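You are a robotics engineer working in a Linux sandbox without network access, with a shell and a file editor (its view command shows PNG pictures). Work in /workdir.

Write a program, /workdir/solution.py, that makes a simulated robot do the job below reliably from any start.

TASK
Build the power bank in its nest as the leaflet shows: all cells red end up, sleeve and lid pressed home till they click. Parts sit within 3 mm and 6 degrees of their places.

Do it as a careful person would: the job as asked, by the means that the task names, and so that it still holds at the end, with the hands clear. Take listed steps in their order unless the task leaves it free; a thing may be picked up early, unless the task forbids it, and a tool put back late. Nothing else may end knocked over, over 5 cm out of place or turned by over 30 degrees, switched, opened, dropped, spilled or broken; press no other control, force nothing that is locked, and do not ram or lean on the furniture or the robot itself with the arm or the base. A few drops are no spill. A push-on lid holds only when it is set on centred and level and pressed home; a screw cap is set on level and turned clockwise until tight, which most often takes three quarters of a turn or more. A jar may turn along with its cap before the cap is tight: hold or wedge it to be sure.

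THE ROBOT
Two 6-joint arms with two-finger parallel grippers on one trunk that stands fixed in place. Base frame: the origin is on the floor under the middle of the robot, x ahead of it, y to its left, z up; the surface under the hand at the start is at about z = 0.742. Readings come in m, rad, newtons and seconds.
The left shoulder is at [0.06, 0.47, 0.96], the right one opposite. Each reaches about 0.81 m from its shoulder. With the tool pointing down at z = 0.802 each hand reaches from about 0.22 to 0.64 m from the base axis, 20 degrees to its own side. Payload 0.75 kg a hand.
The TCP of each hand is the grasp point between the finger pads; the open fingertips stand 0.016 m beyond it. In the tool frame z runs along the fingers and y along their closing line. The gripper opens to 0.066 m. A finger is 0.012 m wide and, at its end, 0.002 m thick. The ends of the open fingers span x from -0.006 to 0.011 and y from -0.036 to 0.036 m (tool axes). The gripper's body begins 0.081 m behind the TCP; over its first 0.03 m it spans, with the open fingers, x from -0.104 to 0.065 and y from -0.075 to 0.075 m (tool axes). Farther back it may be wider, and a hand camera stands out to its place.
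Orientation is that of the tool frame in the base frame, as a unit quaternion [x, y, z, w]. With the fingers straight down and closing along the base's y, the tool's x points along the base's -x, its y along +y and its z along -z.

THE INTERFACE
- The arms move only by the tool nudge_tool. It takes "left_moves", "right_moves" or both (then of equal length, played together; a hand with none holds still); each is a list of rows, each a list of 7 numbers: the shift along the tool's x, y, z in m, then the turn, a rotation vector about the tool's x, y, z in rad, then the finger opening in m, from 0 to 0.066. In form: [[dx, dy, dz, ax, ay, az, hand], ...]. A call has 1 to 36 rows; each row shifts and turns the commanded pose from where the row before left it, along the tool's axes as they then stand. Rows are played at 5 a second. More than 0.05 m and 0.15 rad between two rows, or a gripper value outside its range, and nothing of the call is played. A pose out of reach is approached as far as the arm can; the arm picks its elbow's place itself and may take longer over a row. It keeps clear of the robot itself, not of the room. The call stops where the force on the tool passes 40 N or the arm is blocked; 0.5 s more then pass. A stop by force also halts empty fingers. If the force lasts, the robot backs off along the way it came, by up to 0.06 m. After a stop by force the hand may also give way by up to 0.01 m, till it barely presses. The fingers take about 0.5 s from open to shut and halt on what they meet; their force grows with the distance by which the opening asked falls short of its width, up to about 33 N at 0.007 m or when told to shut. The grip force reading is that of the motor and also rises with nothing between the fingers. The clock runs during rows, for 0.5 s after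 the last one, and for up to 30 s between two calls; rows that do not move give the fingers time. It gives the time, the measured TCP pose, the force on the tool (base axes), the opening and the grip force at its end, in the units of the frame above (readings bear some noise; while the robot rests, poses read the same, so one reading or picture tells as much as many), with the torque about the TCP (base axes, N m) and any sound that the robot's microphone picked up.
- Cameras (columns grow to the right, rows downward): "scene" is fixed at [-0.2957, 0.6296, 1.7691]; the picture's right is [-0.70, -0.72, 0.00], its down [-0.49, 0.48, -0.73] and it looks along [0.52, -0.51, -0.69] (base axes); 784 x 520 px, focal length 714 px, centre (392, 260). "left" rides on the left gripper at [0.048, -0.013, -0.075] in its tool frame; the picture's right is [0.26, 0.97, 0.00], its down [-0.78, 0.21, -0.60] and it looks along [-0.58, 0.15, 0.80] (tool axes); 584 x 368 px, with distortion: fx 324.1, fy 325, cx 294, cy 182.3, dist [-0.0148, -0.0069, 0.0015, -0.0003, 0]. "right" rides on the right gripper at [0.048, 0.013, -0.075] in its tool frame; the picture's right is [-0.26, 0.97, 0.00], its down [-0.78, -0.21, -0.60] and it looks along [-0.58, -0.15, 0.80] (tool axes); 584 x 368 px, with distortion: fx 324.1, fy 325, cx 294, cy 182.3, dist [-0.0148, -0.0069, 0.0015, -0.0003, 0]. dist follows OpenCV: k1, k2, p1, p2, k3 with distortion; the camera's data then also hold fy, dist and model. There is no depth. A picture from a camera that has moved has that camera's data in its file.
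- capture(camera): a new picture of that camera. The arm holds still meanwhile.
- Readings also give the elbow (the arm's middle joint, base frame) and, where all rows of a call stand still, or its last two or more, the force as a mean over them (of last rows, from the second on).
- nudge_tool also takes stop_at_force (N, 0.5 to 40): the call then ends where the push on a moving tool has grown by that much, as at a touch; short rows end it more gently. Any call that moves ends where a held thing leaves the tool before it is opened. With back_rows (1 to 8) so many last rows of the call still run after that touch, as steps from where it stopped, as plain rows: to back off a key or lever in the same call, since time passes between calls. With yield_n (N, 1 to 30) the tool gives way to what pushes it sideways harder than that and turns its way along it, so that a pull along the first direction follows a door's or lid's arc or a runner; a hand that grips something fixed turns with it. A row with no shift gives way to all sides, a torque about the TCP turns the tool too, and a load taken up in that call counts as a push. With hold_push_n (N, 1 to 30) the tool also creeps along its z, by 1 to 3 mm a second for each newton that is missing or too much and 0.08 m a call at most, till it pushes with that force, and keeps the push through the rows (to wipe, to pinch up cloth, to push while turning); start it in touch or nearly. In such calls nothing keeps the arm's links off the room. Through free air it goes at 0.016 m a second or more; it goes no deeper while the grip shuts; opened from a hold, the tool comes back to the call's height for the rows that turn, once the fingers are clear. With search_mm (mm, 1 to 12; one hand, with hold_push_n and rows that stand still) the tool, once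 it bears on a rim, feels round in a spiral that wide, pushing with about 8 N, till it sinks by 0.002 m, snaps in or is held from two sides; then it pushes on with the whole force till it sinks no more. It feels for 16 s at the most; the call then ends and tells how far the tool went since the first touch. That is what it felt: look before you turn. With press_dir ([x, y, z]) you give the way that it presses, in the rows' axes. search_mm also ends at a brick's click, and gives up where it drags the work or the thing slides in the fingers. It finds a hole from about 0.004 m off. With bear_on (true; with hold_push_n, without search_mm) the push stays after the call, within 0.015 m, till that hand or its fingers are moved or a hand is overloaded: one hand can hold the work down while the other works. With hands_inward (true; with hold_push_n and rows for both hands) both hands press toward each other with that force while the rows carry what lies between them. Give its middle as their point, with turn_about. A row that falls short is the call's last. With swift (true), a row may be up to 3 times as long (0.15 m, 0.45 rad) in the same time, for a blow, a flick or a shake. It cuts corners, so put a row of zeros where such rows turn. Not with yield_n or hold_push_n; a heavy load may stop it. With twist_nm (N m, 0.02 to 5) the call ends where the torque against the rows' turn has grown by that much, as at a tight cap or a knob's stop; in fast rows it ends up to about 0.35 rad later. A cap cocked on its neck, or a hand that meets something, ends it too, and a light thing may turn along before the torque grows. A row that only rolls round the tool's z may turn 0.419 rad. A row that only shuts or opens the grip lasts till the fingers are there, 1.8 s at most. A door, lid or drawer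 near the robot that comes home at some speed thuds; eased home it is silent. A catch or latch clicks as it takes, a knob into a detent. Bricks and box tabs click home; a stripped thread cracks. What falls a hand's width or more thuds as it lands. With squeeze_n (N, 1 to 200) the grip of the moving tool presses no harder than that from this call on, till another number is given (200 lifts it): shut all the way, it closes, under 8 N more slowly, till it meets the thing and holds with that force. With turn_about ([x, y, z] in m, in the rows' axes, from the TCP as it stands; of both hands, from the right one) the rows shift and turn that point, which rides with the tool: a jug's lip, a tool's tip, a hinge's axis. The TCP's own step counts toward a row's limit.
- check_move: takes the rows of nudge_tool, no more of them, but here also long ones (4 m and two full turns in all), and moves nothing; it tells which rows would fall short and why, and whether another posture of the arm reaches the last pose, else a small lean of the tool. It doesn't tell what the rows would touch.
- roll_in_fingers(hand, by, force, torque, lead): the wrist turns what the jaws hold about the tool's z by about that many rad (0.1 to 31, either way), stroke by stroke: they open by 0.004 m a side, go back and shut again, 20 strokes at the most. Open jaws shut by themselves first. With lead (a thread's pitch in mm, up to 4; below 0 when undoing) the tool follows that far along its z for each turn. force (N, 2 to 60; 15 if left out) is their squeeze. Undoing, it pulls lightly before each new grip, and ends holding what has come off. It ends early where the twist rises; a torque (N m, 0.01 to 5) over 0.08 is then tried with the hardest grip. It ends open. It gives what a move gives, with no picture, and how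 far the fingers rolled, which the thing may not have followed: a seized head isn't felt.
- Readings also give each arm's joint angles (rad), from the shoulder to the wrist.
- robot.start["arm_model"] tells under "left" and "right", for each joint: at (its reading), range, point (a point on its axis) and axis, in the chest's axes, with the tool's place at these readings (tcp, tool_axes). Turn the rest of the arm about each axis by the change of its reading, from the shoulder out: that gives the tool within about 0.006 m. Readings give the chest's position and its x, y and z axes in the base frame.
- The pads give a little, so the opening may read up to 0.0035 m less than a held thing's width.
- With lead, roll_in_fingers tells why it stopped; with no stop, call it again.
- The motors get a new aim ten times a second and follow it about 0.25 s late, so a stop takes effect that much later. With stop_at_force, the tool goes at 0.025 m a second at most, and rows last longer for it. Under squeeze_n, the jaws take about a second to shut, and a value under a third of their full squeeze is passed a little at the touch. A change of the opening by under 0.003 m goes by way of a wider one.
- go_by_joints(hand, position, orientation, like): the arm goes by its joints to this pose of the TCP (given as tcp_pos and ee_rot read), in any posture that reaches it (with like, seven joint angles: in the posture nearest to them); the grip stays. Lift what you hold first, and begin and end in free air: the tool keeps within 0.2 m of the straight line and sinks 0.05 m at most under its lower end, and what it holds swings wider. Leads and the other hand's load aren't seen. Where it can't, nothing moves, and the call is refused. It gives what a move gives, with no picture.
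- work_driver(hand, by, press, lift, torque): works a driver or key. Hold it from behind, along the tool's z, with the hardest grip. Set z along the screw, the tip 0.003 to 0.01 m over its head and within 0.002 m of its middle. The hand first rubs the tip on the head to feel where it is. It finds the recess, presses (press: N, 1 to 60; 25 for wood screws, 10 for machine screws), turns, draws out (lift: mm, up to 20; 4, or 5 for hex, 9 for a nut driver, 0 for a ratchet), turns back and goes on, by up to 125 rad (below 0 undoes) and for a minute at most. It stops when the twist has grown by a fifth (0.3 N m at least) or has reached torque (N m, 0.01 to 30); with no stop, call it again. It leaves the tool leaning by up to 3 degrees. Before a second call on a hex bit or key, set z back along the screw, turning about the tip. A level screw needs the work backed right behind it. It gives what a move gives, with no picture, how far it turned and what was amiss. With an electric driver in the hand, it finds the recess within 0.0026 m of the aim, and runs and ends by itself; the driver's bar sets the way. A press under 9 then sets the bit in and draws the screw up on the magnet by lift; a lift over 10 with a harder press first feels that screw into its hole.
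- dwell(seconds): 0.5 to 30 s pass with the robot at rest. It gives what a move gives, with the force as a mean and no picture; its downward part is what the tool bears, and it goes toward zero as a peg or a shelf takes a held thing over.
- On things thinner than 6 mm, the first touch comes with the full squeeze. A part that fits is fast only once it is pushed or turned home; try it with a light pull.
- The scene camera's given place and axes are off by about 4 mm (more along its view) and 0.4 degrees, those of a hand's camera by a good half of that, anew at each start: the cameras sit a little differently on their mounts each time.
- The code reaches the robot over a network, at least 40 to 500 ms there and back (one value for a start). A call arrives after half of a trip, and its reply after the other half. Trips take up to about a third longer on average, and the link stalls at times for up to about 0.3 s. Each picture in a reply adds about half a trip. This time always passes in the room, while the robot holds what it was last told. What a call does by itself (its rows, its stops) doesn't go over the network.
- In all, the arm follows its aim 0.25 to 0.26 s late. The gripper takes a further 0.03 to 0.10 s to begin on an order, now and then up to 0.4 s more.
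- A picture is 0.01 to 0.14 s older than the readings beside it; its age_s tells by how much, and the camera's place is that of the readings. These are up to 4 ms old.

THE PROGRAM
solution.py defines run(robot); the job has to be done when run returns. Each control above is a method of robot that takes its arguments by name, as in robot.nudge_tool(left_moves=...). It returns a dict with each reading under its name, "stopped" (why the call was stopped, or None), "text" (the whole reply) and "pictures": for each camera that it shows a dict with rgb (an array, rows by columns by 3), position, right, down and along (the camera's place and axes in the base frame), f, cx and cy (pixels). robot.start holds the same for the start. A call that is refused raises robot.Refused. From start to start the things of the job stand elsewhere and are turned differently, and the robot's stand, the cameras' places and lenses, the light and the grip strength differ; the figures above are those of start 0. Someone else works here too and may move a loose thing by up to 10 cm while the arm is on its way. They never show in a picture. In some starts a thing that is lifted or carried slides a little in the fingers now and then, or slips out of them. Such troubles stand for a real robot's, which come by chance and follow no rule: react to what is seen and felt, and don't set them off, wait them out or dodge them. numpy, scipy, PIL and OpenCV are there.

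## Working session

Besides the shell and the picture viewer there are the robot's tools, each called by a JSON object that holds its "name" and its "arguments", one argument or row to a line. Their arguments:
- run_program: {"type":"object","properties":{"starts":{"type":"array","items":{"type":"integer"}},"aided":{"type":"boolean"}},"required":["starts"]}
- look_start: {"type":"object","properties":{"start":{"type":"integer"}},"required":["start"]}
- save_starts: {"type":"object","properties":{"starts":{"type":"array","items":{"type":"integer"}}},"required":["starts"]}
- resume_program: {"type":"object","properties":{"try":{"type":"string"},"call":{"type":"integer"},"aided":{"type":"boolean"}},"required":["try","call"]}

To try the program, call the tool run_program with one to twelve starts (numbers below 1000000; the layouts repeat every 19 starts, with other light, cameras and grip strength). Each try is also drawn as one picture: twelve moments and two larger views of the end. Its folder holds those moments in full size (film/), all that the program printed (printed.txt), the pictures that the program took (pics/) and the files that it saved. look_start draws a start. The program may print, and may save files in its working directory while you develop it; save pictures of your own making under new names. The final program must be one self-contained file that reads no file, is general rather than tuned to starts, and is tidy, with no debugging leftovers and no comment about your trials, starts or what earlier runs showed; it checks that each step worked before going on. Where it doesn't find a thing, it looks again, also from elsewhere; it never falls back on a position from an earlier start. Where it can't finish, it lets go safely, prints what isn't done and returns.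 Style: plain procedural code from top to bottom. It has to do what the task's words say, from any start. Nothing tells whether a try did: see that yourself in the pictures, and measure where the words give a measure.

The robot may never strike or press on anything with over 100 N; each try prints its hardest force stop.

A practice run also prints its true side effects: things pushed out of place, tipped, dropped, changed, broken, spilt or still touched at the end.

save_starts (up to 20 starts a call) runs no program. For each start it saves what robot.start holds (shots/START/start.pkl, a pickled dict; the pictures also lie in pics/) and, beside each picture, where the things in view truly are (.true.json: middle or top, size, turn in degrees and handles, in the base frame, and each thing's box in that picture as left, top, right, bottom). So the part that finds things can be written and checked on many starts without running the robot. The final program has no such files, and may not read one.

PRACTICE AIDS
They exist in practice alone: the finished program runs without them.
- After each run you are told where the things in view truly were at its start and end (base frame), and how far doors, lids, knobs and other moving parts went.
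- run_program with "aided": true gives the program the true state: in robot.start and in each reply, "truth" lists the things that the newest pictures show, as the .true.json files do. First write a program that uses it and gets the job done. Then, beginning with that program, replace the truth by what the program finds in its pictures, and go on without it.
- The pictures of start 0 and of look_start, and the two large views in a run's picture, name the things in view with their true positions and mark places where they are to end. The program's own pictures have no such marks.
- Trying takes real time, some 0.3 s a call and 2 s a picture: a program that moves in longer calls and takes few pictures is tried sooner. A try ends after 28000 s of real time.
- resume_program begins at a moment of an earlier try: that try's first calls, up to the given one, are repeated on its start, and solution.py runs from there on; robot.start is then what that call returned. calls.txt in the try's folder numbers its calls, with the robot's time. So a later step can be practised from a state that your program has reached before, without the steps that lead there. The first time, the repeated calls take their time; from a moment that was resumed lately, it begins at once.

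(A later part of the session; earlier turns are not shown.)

{"name": "run_program", "arguments": {
  "starts": [119,120,121,122,123,124]
}}

```text
start 119: the program ran to its end; ended at 948 s after 749 calls; force stops 0; side effects: none; picture: runs/068_start119/film.png
truly, at the start (base frame, m): bottom cap middle [0.307, 0.161, 0.749], turned 101.0 degrees; green contact board middle [0.361, -0.243, 0.756], turned -83.0 degrees; cell cage middle [0.245, 0.004, 0.782], turned -58.0 degrees; cell middle [0.296, 0.282, 0.774], turned 153.0 degrees; cell middle [0.302, 0.233, 0.774], turned -81.0 degrees; cell middle [0.509, 0.237, 0.772], turned 37.0 degrees; cell middle [0.415, 0.175, 0.779], turned 30.0 degrees; cell middle [0.319, 0.023, 0.774], turned -34.0 degrees; cell middle [0.305, -0.097, 0.774], turned 46.0 degrees; blue contact board middle [0.374, -0.342, 0.759], turned -83.0 degrees; red control board middle [0.387, -0.441, 0.76], turned -83.0 degrees; power button middle [0.298, -0.162, 0.748], turned 20.0 degrees; sleeve middle [0.57, -0.382, 0.779], turned 116.0 degrees; port lid middle [0.259, -0.426, 0.749], turned 12.0 degrees; cell stand middle [0.415, 0.195, 0.753], turned -90.0 degrees; leaflet middle [0.574, -0.05, 0.873], turned -90.0 degrees
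truly, at the end (base frame, m): bottom cap middle [0.4, -0.05, 0.755], turned -90.0 degrees; red control board middle [0.399, -0.049, 0.836], turned -90.0 degrees; power button middle [0.387, -0.049, 0.84], turned -59.0 degrees; sleeve middle [0.4, -0.05, 0.795], turned -90.0 degrees; port lid middle [0.4, -0.05, 0.837], turned -90.0 degrees; board rest middle [0.374, -0.342, 0.748], turned -83.0 degrees; charger middle [0.243, -0.725, 0.753], turned -90.0 degrees; cable box middle [0.34, -0.725, 0.749], turned -92.0 degrees; cell stand middle [0.413, 0.197, 0.753], turned -91.0 degrees
Setback: the right arm did not get there (stopped in row 29 (right hand): the held thing left the tool; the commanded pose is now the measured one).
Setback: the left arm did not get there (stopped in row 6 (left hand): the held thing left the tool; the commanded pose is now the measured one).
Setback: the left arm did not get there (stopped in row 7 (left hand): the held thing left the tool; the commanded pose is now the measured one).
The power bank is built; sleeve and lid have clicked.
cap green <thud> green cage c6 c4 c2 c1 c1 c3 c3 c5 blue red button sq3:-0.0 sleeve <snap> [red -1.8 0.9] lid P <snap> | calls 749 views 136 cpu 140 MB 290

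start 120: the program ran to its end; ended at 971 s after 786 calls; force stops 0; side effects: none; picture: runs/068_start120/film.png
truly, at the start (base frame, m): bottom cap middle [0.381, 0.144, 0.749], turned -37.0 degrees; green contact board middle [0.464, -0.216, 0.756], turned -87.0 degrees; cell cage middle [0.37, 0.306, 0.782], turned 65.0 degrees; cell middle [0.297, 0.27, 0.774], turned -86.0 degrees; cell middle [0.633, 0.286, 0.772], turned 39.0 degrees; cell middle [0.465, 0.265, 0.779], turned -10.0 degrees; cell middle [0.465, 0.225, 0.779], turned 30.0 degrees; cell middle [0.465, 0.185, 0.779], turned 70.0 degrees; cell middle [0.325, 0.064, 0.774], turned -103.0 degrees; blue contact board middle [0.47, -0.316, 0.759], turned -87.0 degrees; red control board middle [0.476, -0.416, 0.76], turned -87.0 degrees; power button middle [0.357, -0.003, 0.748], turned 52.0 degrees; sleeve middle [0.321, -0.328, 0.781], turned -161.0 degrees; port lid middle [0.333, -0.127, 0.749], turned 110.0 degrees; cell stand middle [0.465, 0.245, 0.753], turned -90.0 degrees; board rest middle [0.47, -0.316, 0.748], turned -87.0 degrees
truly, at the end (base frame, m): bottom cap middle [0.45, 0.0, 0.755], turned 89.0 degrees; cell cage middle [0.45, 0.0, 0.797], turned -91.0 degrees; blue contact board middle [0.45, 0.001, 0.827], turned 89.0 degrees; red control board middle [0.45, 0.0, 0.836], turned -90.0 degrees; power button middle [0.439, 0.0, 0.84], turned 44.0 degrees; sleeve middle [0.45, 0.0, 0.795], turned 89.0 degrees; port lid middle [0.45, 0.0, 0.837], turned -91.0 degrees; charger middle [0.293, -0.675, 0.753], turned -90.0 degrees; board rest middle [0.47, -0.316, 0.748], turned -87.0 degrees; cable box middle [0.39, -0.675, 0.749], turned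 -92.0 degrees; cell stand middle [0.463, 0.247, 0.753], turned -90.0 degrees
Setback: the cage is not where it was.
The power bank is built; sleeve and lid have clicked.
cap green cage cage c3 c6 c4 c5 c2 c1 blue red button sq4:0.0 sleeve <snap> [red -1.8 -0.7] lid P <snap, pop> S <snap> | calls 786 views 140 cpu 139 MB 286

start 121: the program ran to its end; ended at 1010 s after 799 calls; force stops 0; side effects: none; picture: runs/068_start121/film.png
truly, at the start (base frame, m): bottom cap middle [0.319, -0.03, 0.749], turned 151.0 degrees; green contact board middle [0.465, -0.17, 0.756], turned -90.0 degrees; cell cage middle [0.395, 0.305, 0.782], turned 103.0 degrees; cell middle [0.449, 0.414, 0.774], turned 38.0 degrees; cell middle [0.554, 0.339, 0.749], turned 87.0 degrees; cell middle [0.359, 0.229, 0.774], turned -162.0 degrees; cell middle [0.468, 0.2, 0.779], turned 32.0 degrees; cell middle [0.355, 0.106, 0.774], turned 59.0 degrees; cell middle [0.399, 0.079, 0.774], turned -38.0 degrees; blue contact board middle [0.465, -0.27, 0.759], turned -90.0 degrees; red control board middle [0.465, -0.37, 0.76], turned -90.0 degrees; power button middle [0.374, -0.233, 0.748], turned 152.0 degrees; sleeve middle [0.341, -0.374, 0.781], turned -165.0 degrees; port lid middle [0.361, -0.16, 0.749], turned 107.0 degrees; cell stand middle [0.467, 0.22, 0.753], turned -88.0 degrees; board rest middle [0.465, -0.27, 0.748], turned -90.0 degrees
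truly, at the end (base frame, m): bottom cap middle [0.451, 0.001, 0.755], turned 90.0 degrees; red control board middle [0.45, 0.0, 0.836], turned -91.0 degrees; power button middle [0.439, 0.001, 0.84], turned -98.0 degrees; sleeve middle [0.451, 0.001, 0.795], turned 89.0 degrees; port lid middle [0.451, 0.001, 0.837], turned -91.0 degrees; charger middle [0.293, -0.675, 0.753], turned -90.0 degrees; boxed phone middle [0.17, -0.675, 0.75], turned -88.0 degrees; cable box middle [0.39, -0.675, 0.749], turned -92.0 degrees; board rest middle [0.465, -0.27, 0.748], turned -90.0 degrees; cell stand middle [0.466, 0.221, 0.753], turned -89.0 degrees
The power bank is built; sleeve and lid have clicked.
c1~ c1~ cap green cage c1 c4 c6 c2 c3 c5 blue red button sq4:-0.8 sleeve <snap> [red -1.0 -0.8] lid P <snap> | calls 799 views 144 cpu 156 MB 283

start 122: the program ran to its end; ended at 1034 s after 779 calls; force stops 0; side effects: none; picture: runs/068_start122/film.png
truly, at the start (base frame, m): bottom cap middle [0.367, 0.374, 0.749], turned -179.0 degrees; green contact board middle [0.444, -0.153, 0.756], turned -94.0 degrees; cell cage middle [0.341, 0.153, 0.782], turned 174.0 degrees; cell middle [0.608, 0.377, 0.772], turned -46.0 degrees; cell middle [0.345, 0.312, 0.774], turned 64.0 degrees; cell middle [0.397, 0.29, 0.774], turned -68.0 degrees; cell middle [0.461, 0.21, 0.779], turned 31.0 degrees; cell middle [0.498, 0.077, 0.774], turned -96.0 degrees; cell middle [0.306, 0.038, 0.774], turned 36.0 degrees; blue contact board middle [0.438, -0.253, 0.759], turned -94.0 degrees; red control board middle [0.432, -0.352, 0.76], turned -94.0 degrees; sleeve middle [0.334, -0.148, 0.781], turned 58.0 degrees; port lid middle [0.369, 0.027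, 0.749], turned 84.0 degrees; board rest middle [0.438, -0.253, 0.748], turned -94.0 degrees; cell stand middle [0.46, 0.23, 0.753], turned -89.0 degrees; leaflet middle [0.627, -0.005, 0.873], turned -90.0 degrees
truly, at the end (base frame, m): bottom cap middle [0.45, 0.0, 0.755], turned -90.0 degrees; red control board middle [0.449, -0.001, 0.836], turned -89.0 degrees; power button middle [0.438, -0.001, 0.84], turned 64.0 degrees; sleeve middle [0.45, 0.0, 0.795], turned -90.0 degrees; port lid middle [0.45, -0.001, 0.839], turned -90.0 degrees; charger middle [0.293, -0.675, 0.753], turned -90.0 degrees; boxed phone middle [0.17, -0.675, 0.75], turned -88.0 degrees; cable box middle [0.39, -0.675, 0.749], turned -92.0 degrees; board rest middle [0.438, -0.253, 0.748], turned -94.0 degrees; cell stand middle [0.459, 0.231, 0.753], turned -90.0 degrees
Setback: the green does not sit in its place.
The power bank is built; sleeve and lid have clicked.
cap green slide cage c4 c3 c6 c1 c2 c5 blue red button sq3:-0.4 sleeve <snap> [red -1.3 -1.0] lid~ lid <snap> | calls 779 views 129 cpu 131 MB 283

start 123: the program ran to its end; ended at 1046 s after 806 calls; force stops 0; side effects: none; picture: runs/068_start123/film.png
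truly, at the start (base frame, m): bottom cap middle [0.378, -0.061, 0.749], turned -129.0 degrees; green contact board middle [0.498, -0.159, 0.756], turned -91.0 degrees; cell cage middle [0.372, 0.233, 0.782], turned 145.0 degrees; cell middle [0.58, 0.351, 0.772], turned -129.0 degrees; cell middle [0.415, 0.375, 0.774], turned 138.0 degrees; cell middle [0.502, 0.258, 0.779], turned -3.0 degrees; cell middle [0.506, 0.218, 0.779], turned 37.0 degrees; cell middle [0.345, 0.125, 0.774], turned 86.0 degrees; cell middle [0.437, 0.157, 0.774], turned 18.0 degrees; blue contact board middle [0.496, -0.259, 0.759], turned -91.0 degrees; red control board middle [0.495, -0.359, 0.76], turned -91.0 degrees; power button middle [0.363, -0.297, 0.748], turned -25.0 degrees; sleeve middle [0.42, -0.448, 0.781], turned -2.0 degrees; port lid middle [0.372, -0.204, 0.749], turned -122.0 degrees; board rest middle [0.496, -0.259, 0.748], turned -91.0 degrees; cell stand middle [0.504, 0.238, 0.753], turned -83.0 degrees
truly, at the end (base frame, m): bottom cap middle [0.5, 0.0, 0.755], turned -90.0 degrees; cell cage middle [0.5, 0.001, 0.797], turned -90.0 degrees; cell middle [0.51, 0.001, 0.791], turned -141.0 degrees; cell middle [0.489, 0.022, 0.791], turned -10.0 degrees; cell middle [0.511, -0.021, 0.791], turned 56.0 degrees; cell middle [0.489, 0.0, 0.791], turned 35.0 degrees; cell middle [0.489, -0.021, 0.791], turned 79.0 degrees; cell middle [0.511, 0.022, 0.791], turned -10.0 degrees; blue contact board middle [0.499, 0.0, 0.827], turned -91.0 degrees; red control board middle [0.5, 0.0, 0.836], turned -91.0 degrees; power button middle [0.489, 0.001, 0.84], turned -168.0 degrees; sleeve middle [0.5, 0.0, 0.795], turned -91.0 degrees; port lid middle [0.5, 0.001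, 0.839], turned -91.0 degrees; charger middle [0.343, -0.675, 0.753], turned -90.0 degrees; boxed phone middle [0.22, -0.675, 0.75], turned -88.0 degrees; cable box middle [0.44, -0.675, 0.749], turned -92.0 degrees
Setback: the cap is not where it was.
Setback: the green does not sit in its place.
Setback: the green does not sit in its place.
The power bank is built; sleeve and lid have clicked.
cap cap green slide slide cage c4 c6 c3 c5 c1 c2 blue red button sq3:-0.5 sleeve <snap> [red -0.3 -0.0] lid <snap> | calls 806 views 136 cpu 143 MB 283

start 124: the program ran to its end; ended at 1268 s after 818 calls; force stops 0; side effects: none; picture: runs/068_start124/film.png
truly, at the start (base frame, m): bottom cap middle [0.408, 0.102, 0.749], turned -59.0 degrees; green contact board middle [0.511, -0.262, 0.756], turned -88.0 degrees; cell cage middle [0.403, -0.097, 0.782], turned -100.0 degrees; cell middle [0.517, 0.207, 0.779], turned -46.0 degrees; cell middle [0.403, 0.209, 0.774], turned 28.0 degrees; cell middle [0.523, 0.128, 0.779], turned 34.0 degrees; cell middle [0.431, 0.005, 0.774], turned -50.0 degrees; cell middle [0.374, -0.172, 0.774], turned 123.0 degrees; blue contact board middle [0.514, -0.362, 0.759], turned -88.0 degrees; red control board middle [0.517, -0.462, 0.76], turned -88.0 degrees; power button middle [0.427, -0.173, 0.748], turned 152.0 degrees; sleeve middle [0.391, -0.382, 0.781], turned 44.0 degrees; port lid middle [0.452, -0.59, 0.748], turned 131.0 degrees; cell stand middle [0.522, 0.148, 0.753], turned -86.0 degrees; leaflet middle [0.681, -0.091, 0.873], turned -90.0 degrees; board rest middle [0.514, -0.362, 0.748], turned -88.0 degrees
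truly, at the end (base frame, m): bottom cap middle [0.5, -0.1, 0.755], turned -90.0 degrees; green contact board middle [0.5, -0.1, 0.757], turned -91.0 degrees; cell cage middle [0.5, -0.1, 0.797], turned -90.0 degrees; cell middle [0.489, -0.078, 0.791], turned 104.0 degrees; cell middle [0.489, -0.1, 0.791], turned -101.0 degrees; cell middle [0.511, -0.122, 0.791], turned 70.0 degrees; cell middle [0.51, -0.1, 0.791], turned -55.0 degrees; cell middle [0.511, -0.078, 0.791], turned -56.0 degrees; cell middle [0.489, -0.122, 0.791], turned -125.0 degrees; power button middle [0.488, -0.098, 0.84], turned 88.0 degrees; sleeve middle [0.5, -0.1, 0.795], turned -90.0 degrees; port lid middle [0.5, -0.1, 0.839], turned -91.0 degrees; board rest middle [0.514, -0.362, 0.748], turned -88.0 degrees; divider middle [0.286, 0.755, 0.787], turned 0.0 degrees; divider middle [0.318, 0.755, 0.787], turned 0.0 degrees; divider middle [0.35, 0.755, 0.787], turned 0.0 degrees
Setback: the cap is not where it was.
Setback: the right arm did not get there (stopped in row 9 (right hand): the held thing left the tool; the commanded pose is now the measured one).
The power bank is built; sleeve and lid have clicked.
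cap~ cap~ cap green cage c1 c4 c6 c5 c2 c2 c3 blue red button sq3:-0.6 sleeve <thud> sleeve~ sleeve <snap> [red -1.4 0.9] lid <snap> | calls 818 views 146 cpu 157 MB 284
```

View /workdir/runs/068_start120/film.png

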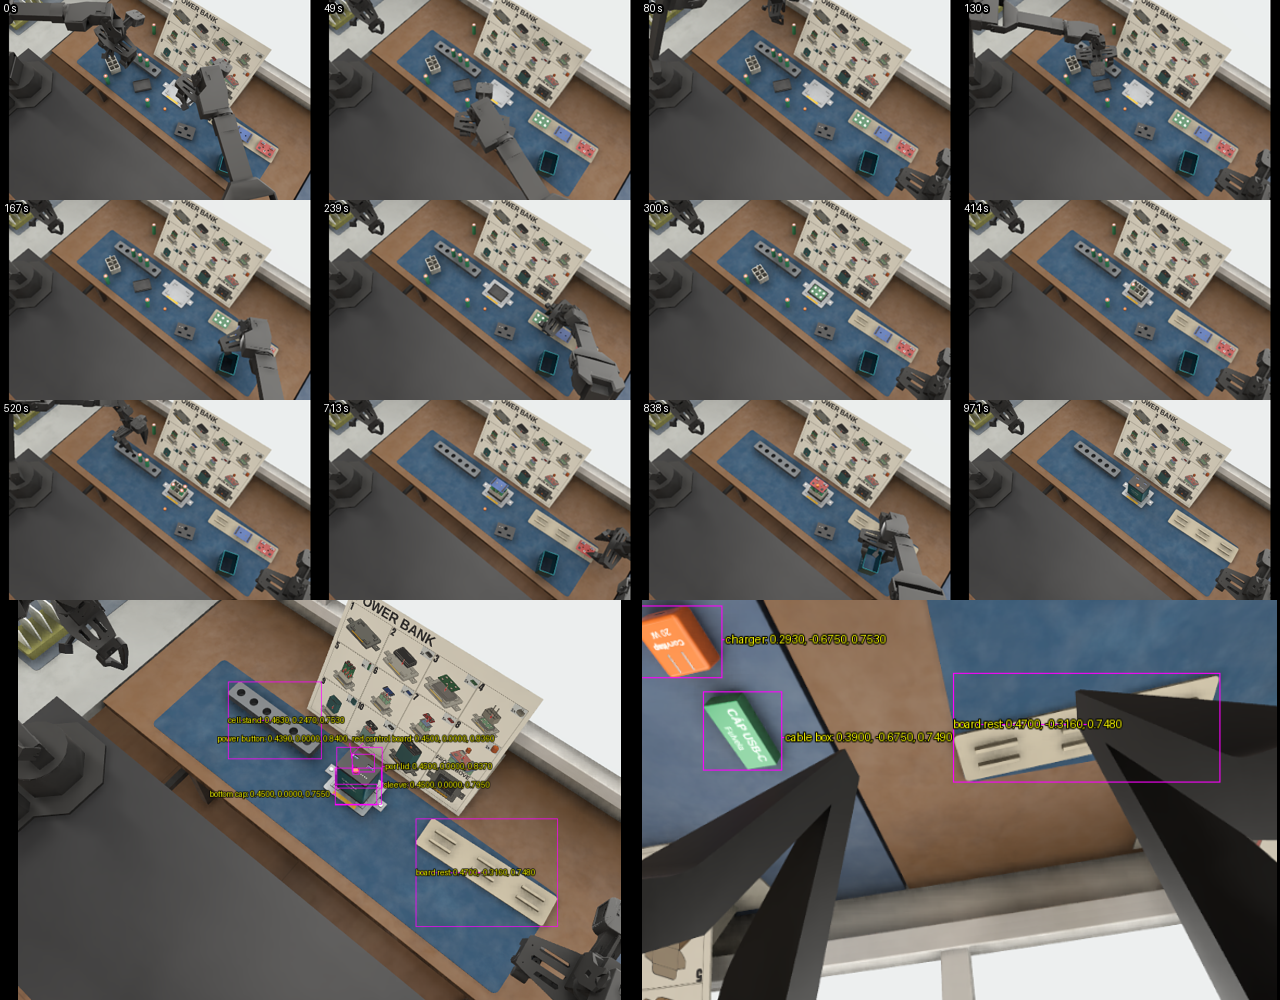

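View /workdir/start0/pics/000_scene.png

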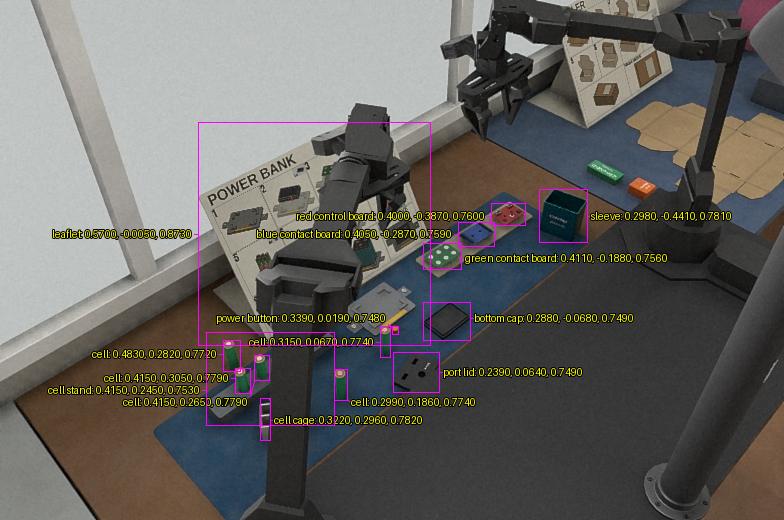

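```bash
cd /workdir && cp -r src bak/src_j && cat src/a_geom.py src/b_shape.py src/c_parts.py src/d_kin.py
```

```text
import contextlib
import itertools
from functools import lru_cache
from types import SimpleNamespace as Record

import cv2
import numpy as np
from scipy.linalg import block_diag
from scipy.ndimage import map_coordinates
from scipy.spatial import ConvexHull, KDTree
from scipy.spatial.transform import Rotation

# ----------------------------------------------------------------------------
# Geometry. Poses are 4 x 4 matrices in the base frame, lengths are in metres.
# ----------------------------------------------------------------------------

MM = 0.001
DEG = np.pi / 180
UP = np.array([0.0, 0.0, 1.0])


def unit(v):
    v = np.asarray(v, float)
    return v / np.maximum(np.linalg.norm(v, axis=-1, keepdims=True), 1e-12)


def turn(rotvec):
    return cv2.Rodrigues(np.asarray(rotvec, float))[0]


def rotvec_of(R):
    return Rotation.from_matrix(R).as_rotvec()


def pose(position=(0, 0, 0), R=np.eye(3)):
    T = np.eye(4)
    T[:3, :3], T[:3, 3] = R, position
    return T


def level(position, yaw=0.0):
    return pose(position, turn(UP * yaw))


def inv(T):
    return pose(-T[:3, :3].T @ T[:3, 3], T[:3, :3].T)


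def apply(T, points):
    return np.asarray(points) @ T[:3, :3].T + T[:3, 3]


def moved(T, step):
    """T shifted by step[:3] and turned about its own origin by step[3:], in base axes."""
    step = np.r_[step, 0, 0, 0][:6]
    return pose(T[:3, 3] + step[:3], turn(step[3:]) @ T[:3, :3])


def raised(T, height):
    """Takes one pose or a stack of them."""
    T = np.array(T)
    T[..., 2, 3] += height
    return T


def step_between(A, B):
    return np.r_[B[:3, 3] - A[:3, 3], rotvec_of(B[:3, :3] @ A[:3, :3].T)]


def yaw_of(T):
    return np.arctan2(T[1, 0], T[0, 0])


def tilt_of(T):
    return np.arccos(np.clip(T[2, 2], -1, 1))


def wrap(angle):
    return (angle + np.pi) % (2 * np.pi) - np.pi


def size(v):
    return float(np.linalg.norm(v))


def some_of(rows, count):
    return rows[np.linspace(0, len(rows) - 1, min(len(rows), count)).astype(int)]
# ----------------------------------------------------------------------------
# Shapes. A shape is a list of pieces, given in millimetres: edges that show in
# a picture, and convex solids that hide what lies behind them. The origin is
# the middle of the underside, and x runs along the long side.
# ----------------------------------------------------------------------------

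BRIGHTER, DARKER, EITHER = 1, -1, 0
CORNERS = ((1, 1), (-1, 1), (-1, -1), (1, -1))


def rim(x, y, length, width, radius, z, inside=EITHER, weight=1.0):
    """The level outline of a rounded rectangle; `inside` tells how it looks against the outside."""
    hx, hy = length / 2 - radius, width / 2 - radius
    points, normals = [], []
    for k, (sx, sy) in enumerate(CORNERS):
        corner = np.array([x + sx * hx, y + sy * hy])
        if radius > 1.4:
            n = int(radius * 0.6 + 1.5)
            for a in (k + (np.arange(n) + 0.5) / n) * np.pi / 2:
                normals.append(np.array([np.cos(a), np.sin(a)]))
                points.append(corner + radius * normals[-1])
        side = np.array([x, y]) + np.array(CORNERS[(k + 1) % 4]) * (hx, hy) - corner
        normal = np.array([-np.sin(k * np.pi / 2), np.cos(k * np.pi / 2)])
        n = int(size(side) / 2.3 + 0.3)
        for s in (np.arange(n) + 0.8) / (n + 0.6):
            normals.append(normal)
            points.append(corner + radius * normal + s * side)
    P, N = np.array(points), np.array(normals)
    one = np.ones(len(P))
    return [("edges", np.c_[P * MM, z * MM * one, -N[:, 1], N[:, 0], 0 * one, -N, 0 * one,
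                            inside * one, weight * one])]


def ring(x, y, diameter, z, inside=EITHER, weight=1.0):
    return rim(x, y, diameter, diameter, diameter / 2, z, inside, weight)


def hull(corners):
    """The convex solid spanned by some corners: its planes, and the corners themselves."""
    corners = np.array(corners) * MM
    planes = np.unique(ConvexHull(corners).equations.round(6), axis=0)
    return [("solid", (planes * (1, 1, 1, -1), corners))]


def solid(x, y, length, width, radius, z0, z1):
    """An upright prism over a rounded rectangle."""
    n = 0 if radius <= 0 else 4 if 2 * radius >= width else 1
    corners = [(x + sx * (length / 2 - radius) + radius * np.cos(a),
                y + sy * (width / 2 - radius) + radius * np.sin(a), z)
               for k, (sx, sy) in enumerate(CORNERS) for z in (z0, z1)
               for a in (k + np.linspace(0, 1, n + 1)) * np.pi / 2]
    return hull(np.unique(np.round(corners, 6), axis=0))


def line(start, end, inward, inside=EITHER, weight=1.0):
    start, end = np.array(start, float), np.array(end, float)
    n = int(size(end - start) / 2.3 + 1)
    rows = np.tile(np.r_[start, unit(end - start), unit(inward), inside, weight], (n, 1))
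    rows[:, :3] = (start + np.outer((np.arange(n) + 0.8) / (n + 0.6), end - start)) * MM
    return [("edges", rows)]


def walls(length, width, thickness, z0, z1, radius=0.0):
    """Four walls, by their outer size."""
    pieces = []
    for s in (1, -1):
        pieces += solid(s * (length - thickness) / 2, 0, thickness, width - radius, 0, z0, z1)
        pieces += solid(0, s * (width - thickness) / 2, length - radius, thickness, 0, z0, z1)
    return pieces


def flanks(x, y, length, width, radius, z0, z1, inside=EITHER, weight=1.0):
    """The two upright outlines of a prism, which depend on where it is seen from."""
    return [("flanks", np.r_[np.array([x, y, length, width, radius, z0, z1]) * MM, inside, weight])]


def underside(pieces):
    """Edges that count only where the shape is seen from below."""
    return [("under", rows) for _, rows in pieces]


def cloud_on(form):
    """Points that cover the faces of a shape's solids."""
    pitch, points = max(4 * MM, form["radius"] / 30), [form["corners"]]
    for corners in form["solids"]:
        for a, b, c in corners[ConvexHull(corners).simplices]:
            n = int(max(size(b - a), size(c - a), size(c - b)) / pitch) + 1
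            i, j = np.triu_indices(n + 1)
            points.append(a + np.outer(i / n, b - a) + np.outer(1 - j / n, c - a))
    points = np.vstack(points)
    return points[np.unique(np.floor(points / pitch), axis=0, return_index=True)[1]]


def shape(pieces):
    """Gathers pieces into arrays. An edge row is: point, tangent, inward, inside, weight."""
    of = {kind: [data for k, data in pieces if k == kind] for kind in ("edges", "under", "solid", "flanks")}
    solids = [corners for _, corners in of["solid"]]
    corners = np.vstack(solids)
    middle = (corners.min(axis=0) + corners.max(axis=0)) / 2
    return {"edges": np.vstack(of["edges"] or [np.zeros((0, 11))]), "under": of["under"], "flanks": of["flanks"],
            "planes": np.vstack([planes for planes, _ in of["solid"]]),
            "first": np.cumsum([0] + [len(planes) for planes, _ in of["solid"][:-1]]),
            "solids": solids, "corners": corners, "low": corners.min(axis=0), "high": corners.max(axis=0),
            "middle": middle, "radius": np.linalg.norm(corners - middle, axis=1).max()}


def edges_seen_from(form, eye):
    """A shape's edge rows together with its flanks as they stand for an eye in the shape's frame."""
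    rows = [form["edges"]] + (form["under"] if eye[2] < 20 * MM else [])
    for x, y, length, width, radius, z0, z1, inside, weight in form["flanks"]:
        centres = (x, y) + np.array(CORNERS) * (length / 2 - radius, width / 2 - radius) - eye[:2]
        away = np.linalg.norm(centres, axis=1)
        ahead = np.arctan2(y - eye[1], x - eye[0])
        n = int((z1 - z0) / (2.3 * MM) + 0.3)
        if size((x, y) - eye[:2]) < 0.55 * np.hypot(length, width) or n == 0:
            continue
        for side in (1, -1):
            bearing = wrap(np.arctan2(centres[:, 1], centres[:, 0]) - ahead)
            bearing += side * np.arcsin(np.minimum(radius / away, 1))
            k = np.argmax(side * bearing)
            normal = side * np.array([-np.sin(ahead + bearing[k]), np.cos(ahead + bearing[k])])
            row = np.r_[eye[:2] + centres[k] + radius * normal, 0, UP, -normal, 0, inside, weight]
            rows.append(np.tile(row, (n, 1)))
            rows[-1][:, 2] = z0 + (z1 - z0) * (np.arange(n) + 0.8) / (n + 0.6)
    return np.vstack(rows)


def resting(form, R):
    """The pose in which a shape that is turned by R rests on the ground, its middle over the origin."""
    return pose(-np.r_[(R @ form["middle"])[:2], (form["corners"] @ R[2]).min()], R)


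def hidden(form, T, eye, points, grow=-0.08 * MM):
    """Which points the shape at T hides from the eye."""
    planes, first = form["planes"], form["first"]
    normals = planes[:, :3] @ T[:3, :3].T
    room = planes[:, 3] + grow - normals @ (eye - T[:3, 3])
    speed = (points - eye) @ normals.T
    at = room / np.where(np.abs(speed) < 1e-12, 1e-12, speed)
    enters = np.maximum.reduceat(np.where(speed < 0, at, 0), first, axis=1)
    leaves = np.minimum.reduceat(np.where(speed >= 0, at, 1), first, axis=1)
    return (np.maximum(enters, 0) < np.minimum(leaves, 1)).any(axis=1)


def distance_to(form, T, points, most=30 * MM):
    """About how near the points come to the shape at T; negative if one lies inside."""
    local = apply(inv(T), points)
    near = local[((local > form["low"] - most) & (local < form["high"] + most)).all(axis=1)]
    outside = near @ form["planes"][:, :3].T - form["planes"][:, 3]
    return np.maximum.reduceat(outside, form["first"], axis=1).min(initial=most)
# ----------------------------------------------------------------------------
# The kit, the things around it and the gripper, as shapes.
# ----------------------------------------------------------------------------

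TABLE, MAT, BARE_TABLE = 0.742, 0.7415, 0.7395
SIDES = (1, -1)
POCKETS = [(x, y) for x in (-22, 0, 22) for y in (-11, 11)]
SWITCH = (0, -11.5)
TIP = np.array([3.6, 0, 16.0]) * MM
TIP_HALF_WIDTH = 4.9 * MM
WIDE_OPEN = 66 * MM


def block(x, y, length, width, radius, z0, z1, inside=EITHER, weight=1.0):
    return solid(x, y, length, width, radius, z0, z1) + rim(x, y, length, width, radius, z1, inside, weight)


def cylinder(diameter, height, weight=1.0):
    radius = diameter / 2
    return (block(0, 0, diameter, diameter, radius, 0, height, EITHER, weight) + ring(0, 0, diameter, 0)
            + flanks(0, 0, diameter, diameter, radius, 0, height))


def board(length, width):
    return block(0, 0, length, width, 2.3, 0, 1.6) + underside(rim(0, 0, length, width, 2.3, 0))


def nest_shape():
    """The nest's origin is the middle of its plate's top; the yellow stripe lies toward -y."""
    pieces = block(0, 0, 110, 92, 5, -6.5, -0.9, BRIGHTER) + rim(0, -40.35, 60.6, 8.3, 0, 0)
    for k in SIDES:
        pieces += solid(k * 66, 0, 22, 23.5, 0, -6.5, -3.7) + solid(k * 68, 0, 9, 9, 4.5, -3.7, -1)
        pieces += line((k * 77, -11, -3.7), (k * 77, 11, -3.7), (-k, 0, 0), BRIGHTER)
        for m in SIDES:
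            pieces += line((k * 57, m * 11.75, -3.7), (k * 76, m * 11.75, -3.7), (0, -m, 0), BRIGHTER)
            pieces += block(k * 41.8, m * 23.65, 4.75, 18.8, 0, 0, 3.2, BRIGHTER, 0.5)
            pieces += block(k * 30.7, m * 30.55, 14.7, 4.75, 0, 0, 3.2, BRIGHTER, 0.5)
    return shape(pieces)


def cap_shape():
    return shape(block(0, 0, 76, 54, 3.5, 0, 7) + rim(0, 0, 76, 54, 3.5, 0, EITHER, 0.5)
                 + rim(0, 0, 72.3, 50.2, 2.2, 13) + rim(0, 0, 69.4, 47.5, 0, 13, DARKER)
                 + rim(0, 0, 69.4, 47.5, 0, 7, BRIGHTER, 0.5) + walls(72.3, 50.2, 1.4, 7, 13, 1))


def green_shape():
    pieces = board(67.5, 45.6)
    for x, y in POCKETS:
        pieces += ring(x, y, 9.5, 2.46, BRIGHTER)
    return shape(pieces)


def cage_shape():
    pieces = (rim(0, 0, 68, 46, 2.5, 36, BRIGHTER) + rim(0, 0, 68, 46, 2.5, 0, BRIGHTER, 0.3)
              + flanks(0, 0, 68, 46, 2.5, 0, 36, BRIGHTER) + walls(68, 46, 2.3, 0, 36, 2)
              + solid(0, 0, 66, 2.6, 0, 0, 36))
    for x, y in POCKETS:
        pieces += rim(x, y, 19.35, 19.35, 0, 36, DARKER) + underside(rim(x, y, 19.35, 19.35, 0, 0, DARKER))
    for k in SIDES:
        pieces += solid(k * 11, 0, 2.6, 44, 0, 0, 36) + block(k * 11, 0, 4, 4, 2, 36, 79.5, BRIGHTER)
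        pieces += flanks(k * 11, 0, 4, 4, 2, 36, 79, EITHER, 0.7)
    return shape(pieces)


def cell_shape():
    return shape(cylinder(18.3, 63.6, 0.5) + block(0, 0, 15.65, 15.65, 7.825, 63.6, 64.5, EITHER, 2)
                 + ring(0, 0, 8, 65))


def blue_shape():
    pieces = board(66, 44)
    for k in SIDES:
        pieces += ring(k * 11, 0, 5.6, 1.6, DARKER, 2) + block(k * 27, 0, 4.9, 36, 0, 1.6, 6.7)
        pieces += rim(k * 27, 0, 4.9, 36, 0, 1.6, DARKER, 0.5) + underside(ring(k * 11, 0, 5.6, 0))
    for x, y in POCKETS:
        pieces += underside(ring(x, y, 9.5, -0.9, BRIGHTER))
    return shape(pieces)


def red_shape():
    pieces = (board(66, 44) + block(-22, -11, 9.5, 9.5, 0, 1.6, 2.4)
              + block(22, -11, 9, 9, 0, 1.6, 5.7) + block(*SWITCH, 7.9, 7.9, 0, 1.6, 3.65, BRIGHTER)
              + block(*SWITCH, 4.8, 4.8, 2.4, 3.65, 7.35, DARKER))
    for k in SIDES:
        pieces += ring(k * 11, 0, 5.55, 1.6, DARKER, 2) + block(k * 19, 12, 14.7, 7.25, 0, 1.6, 10.1, BRIGHTER)
        pieces += underside(ring(k * 11, 0, 5.55, 0))
    return shape(pieces)


def button_shape():
    return shape(cylinder(12, 10) + block(0, 0, 9.9, 9.9, 4.95, 10, 11.5) + underside(ring(0, 0, 10, 0, DARKER)))


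def sleeve_shape():
    return shape(rim(0, 0, 76, 53.9, 4.2, 79.4, BRIGHTER) + rim(0, 0, 72.75, 50.7, 2.7, 79.4, DARKER)
                 + rim(0, 0, 76, 53.9, 4.2, 0, EITHER, 0.7) + flanks(0, 0, 76, 53.9, 4.2, 0, 79.4)
                 + rim(0, 0, 72.75, 50.7, 2.7, 0) + walls(76, 54, 1.6, 0, 79.4, 3))


def lid_shape():
    def holes(z, inside):
        return ring(*SWITCH, 14.5, z, inside) + rim(19, 12, 15.25, 7.8, 0, z, inside) + rim(-19, 12, 15.25, 7.8, 0, z, inside)

    pieces = (block(0, 0, 76, 54, 4.3, 11.4, 13) + holes(13, DARKER) + walls(76, 54, 3.2, 4, 11.4, 3)
              + walls(72.3, 50.2, 1.4, 0, 4, 1))
    pieces += underside(holes(11.3, EITHER) + rim(0, 0, 76, 54, 4.3, 4, EITHER, 0.5) + rim(0, 0, 72.3, 50.2, 2.2, 0, EITHER, 0.3)
                        + rim(0, 0, 69.4, 47.5, 0, 0, DARKER) + rim(0, 0, 69.4, 47.5, 0, 11.3, BRIGHTER, 0.3))
    for k in range(4):
        pieces += ring(14.2 + 4.57 * k, -12, 2.9, 13, BRIGHTER)
    return shape(pieces)


def stand_shape():
    pieces = block(0, 0, 250, 44, 5, 0, 23)
    for k in range(6):
        pieces += ring(40 * k - 100, 0, 20, 23, DARKER)
    return shape(pieces)


def leaflet_shape():
    """A leaning card whose printed face looks toward -y, with some room to spare round it."""
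    return shape(hull([(k * 214, y, z) for k in SIDES for y, z in ((-100, 0), (96, 0), (52, 266))]))


def finger_solids(side, gap):
    """A finger's blade and its root, in the tool frame; `gap` is the opening in millimetres."""
    blade = [(-1.3, 0, 16), (8.5, 0, 16), (-1.3, 2.2, 16), (8.5, 2.2, 16), (-26, 6.4, -50), (22, 6.4, -50),
             (-22, 27, -50), (22, 27, -50), (-16, 21.5, -30), (17.8, 21.5, -30)]
    root = [(x, y, z) for x, z in ((-26, -50), (-22, -78), (22, -78), (31, -56), (31, -46), (20, -34))
            for y in (6.4, 28)]
    return [piece for part in (blade, root) for piece in hull([(x, side * (y + gap / 2), z) for x, y, z in part])]


@lru_cache(64)
def jaws_shape(gap):
    pieces = []
    for k in SIDES:
        y = k * gap / 2
        pieces += finger_solids(k, gap)
        pieces += line((-1.3, y - k * 0.1, 16), (-14.05, y + k * 3.35, -20), (0.3, k, 0), DARKER)
        pieces += line((8.52, y + k * 2.2, 16), (14.85, y + k * 15.25, -15), (-1, 0, -0.3), DARKER)
        pieces += line((-0.3, y - k * 0.1, 16), (7.5, y - k * 0.1, 16), (0, k, -1), DARKER, 2)
    return shape(pieces)


def hand_shape():
    """The gripper without its fingers: rail, camera, front bracket and wrist."""
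    return shape(solid(-3, 0, 68, 152, 0, -108, -75) + solid(48, 0, 38, 50, 0, -100, -67)
                 + solid(-82, 0, 74, 52, 0, -145, -94) + solid(-12, 0, 76, 76, 0, -215, -105))


HAND = hand_shape()
DECK = shape(solid(0, 0, 370, 1300, 0, 800, 838) + solid(0, 470, 350, 150, 0, 820, 915)
             + solid(0, -470, 350, 150, 0, 820, 915))


def kind(form, colour, width=0, height=0, tips=(), folds=1, fair=0.6, good=0.75, foot=(-0.5, 1), marks=()):
    """A part's body has this `width` and `height`, and is gripped with the fingertips at one of the
    heights `tips`. It looks the same after 1 / `folds` of a turn. A fit needs a support of `fair` where
    the thing is expected, and of `good` elsewhere. `foot` is its likely height over the mat with the
    doubt of that, and `marks` are points of a telling colour."""
    return Record(form=form, cloud=cloud_on(form), colour=colour, width=width * MM, height=height * MM,
                  tips=np.array(tips) * MM, folds=folds, fair=fair, good=good, foot=np.array(foot) * MM, marks=marks)


def dots(colour, xs, ys, z):
    return [(colour, np.array([(x, y, z) for x in xs for y in ys]) * MM)]


ROUND = 24
KINDS = {
    "nest": kind(nest_shape(), "grey", good=0.7, foot=(6.4, 0.5), marks=dots("yellow", (-20, 0, 20), (-40.4,), 0)),
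    "stand": kind(stand_shape(), "grey", folds=2, good=0.87),
    "cage": kind(cage_shape(), "grey", 46, 36, (18,), 2, good=0.82),
    "lid": kind(lid_shape(), "dark", 54, 13, (5.5,), fair=0.5),
    "green": kind(green_shape(), "green", 45.6, 1.6, (-1.5,), 2, foot=(12, 4)),
    "blue": kind(blue_shape(), "blue", 44, 1.6, (-3, 0, -1.5), 2, good=0.68, foot=(13, 4)),
    "red": kind(red_shape(), "red", 44, 1.6, (-2.5, 0, -1.5), foot=(12, 4)),
    "sleeve": kind(sleeve_shape(), "teal", 54, 79.4, (55, 35), 2, good=0.65),
    "cap": kind(cap_shape(), "dark", 54, 13, (2.5, 4.5), 2, fair=0.42, good=0.62),
    "cell": kind(cell_shape(), "green", 18.3, 65, (52, 44, 34, 16), ROUND, fair=0.5, good=0.66, foot=(1.5, 3),
                 marks=dots("red", (-4.2, 4.2), (-4.2, 4.2), 64.5)),
    "button": kind(button_shape(), "orange", 12, 11.5, (4,), ROUND, fair=0.5, good=0.66),
}
# ----------------------------------------------------------------------------
# Kinematics. Joints: waist, shoulder, elbow, forearm roll, wrist bend, wrist roll.
# ----------------------------------------------------------------------------

HANDS = ("left", "right")
SHOULDER = {"left": np.array([0.06, 0.47, 0.96]), "right": np.array([0.06, -0.47, 0.96])}
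UPPER_ARM, FOREARM, WRIST_TO_TCP, ELBOW_CRANK = 0.30594, 0.3, 0.1997, 0.1974
LOWEST = np.array([-3.054, -1.815, 0.1974, -3.054, -1.832, -3.054])
HIGHEST = np.array([3.054, 1.2217, 3.106, 3.054, 2.199, 3.054])


def about_y(a):
    return np.array([[np.cos(a), 0, np.sin(a)], [0, 1, 0], [-np.sin(a), 0, np.cos(a)]])


def about_z(a):
    return np.array([[np.cos(a), -np.sin(a), 0], [np.sin(a), np.cos(a), 0], [0, 0, 1]])


def chain(hand, q):
    """The tool's pose, and each joint's axis with a point on it."""
    waist = about_z(q[0])
    elbow = SHOULDER[hand] + waist @ about_y(q[1] + ELBOW_CRANK) @ UP * UPPER_ARM
    forearm = waist @ about_y(q[1] + q[2])
    wrist = elbow + forearm[:, 2] * FOREARM
    bent = forearm @ about_z(q[3]) @ about_y(q[4])
    tool = pose(wrist + bent[:, 2] * WRIST_TO_TCP, bent @ about_z(q[5]))
    axes = np.array([UP, waist[:, 1], waist[:, 1], forearm[:, 2], bent[:, 1], bent[:, 2]])
    return tool, axes, np.array([SHOULDER[hand], SHOULDER[hand], elbow, wrist, wrist, wrist])


def tool_at(hand, q):
    return chain(hand, q)[0]


def jacobian(hand, q):
    tool, axes, points = chain(hand, q)
    return tool, np.c_[np.cross(axes, tool[:3, 3] - points), axes].T


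def joints_for(hand, T):
    """The joint angles for a tool pose or a stack of poses, elbow up; NaN where it is too far away."""
    x, y, z = np.moveaxis(T[..., :3, 3] - T[..., :3, 2] * WRIST_TO_TCP - SHOULDER[hand], -1, 0)
    bend = (x * x + y * y + z * z - UPPER_ARM ** 2 - FOREARM ** 2) / (2 * UPPER_ARM * FOREARM)
    bend = np.where(np.abs(bend) <= 1, np.arccos(np.clip(bend, -1, 1)), np.nan)
    lean = np.arctan2(np.hypot(x, y), z) - np.arctan2(FOREARM * np.sin(bend), UPPER_ARM + FOREARM * np.cos(bend))
    waist, pitch = np.arctan2(y, x), lean + bend
    cw, sw, cp, sp = np.cos(waist), np.sin(waist), np.cos(pitch), np.sin(pitch)
    forearm = np.array([[cw * cp, sw * cp, -sp], [-sw, cw, 0 * cw], [cw * sp, sw * sp, cp]])
    R = np.einsum("ij...,...jk->ik...", forearm, T[..., :3, :3])
    return np.stack([waist, lean - ELBOW_CRANK, bend + ELBOW_CRANK, np.arctan2(R[1, 2], R[0, 2]),
                     np.arccos(np.clip(R[2, 2], -1, 1)), np.arctan2(R[2, 1], -R[2, 0])], axis=-1)


def joints_near(hand, q, T, angle_error):
    """Sharpens coarse joint angles by a reading of the tool's pose."""
    weight = np.repeat([1 / (0.05 * MM), 1 / angle_error], 3)
    for _ in range(2):
        tool, J = jacobian(hand, q)
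        q = q + np.linalg.lstsq(np.r_[J * weight[:, None], np.eye(6) / 0.001],
                                np.r_[step_between(tool, T) * weight, np.zeros(6)], rcond=None)[0]
    return q


def joints_read(reply, hand):
    q = np.array(reply[hand + "_joint angles"])[[0, 1, 3, 4, 5, 6]] * ((-1, 1, 1, -1, 1, -1) if hand == "left" else 1)
    T = pose(reply[hand + "_tcp_pos"], Rotation.from_quat(reply[hand + "_ee_rot"]).as_matrix())
    return joints_near(hand, q, T, 0.001)
```

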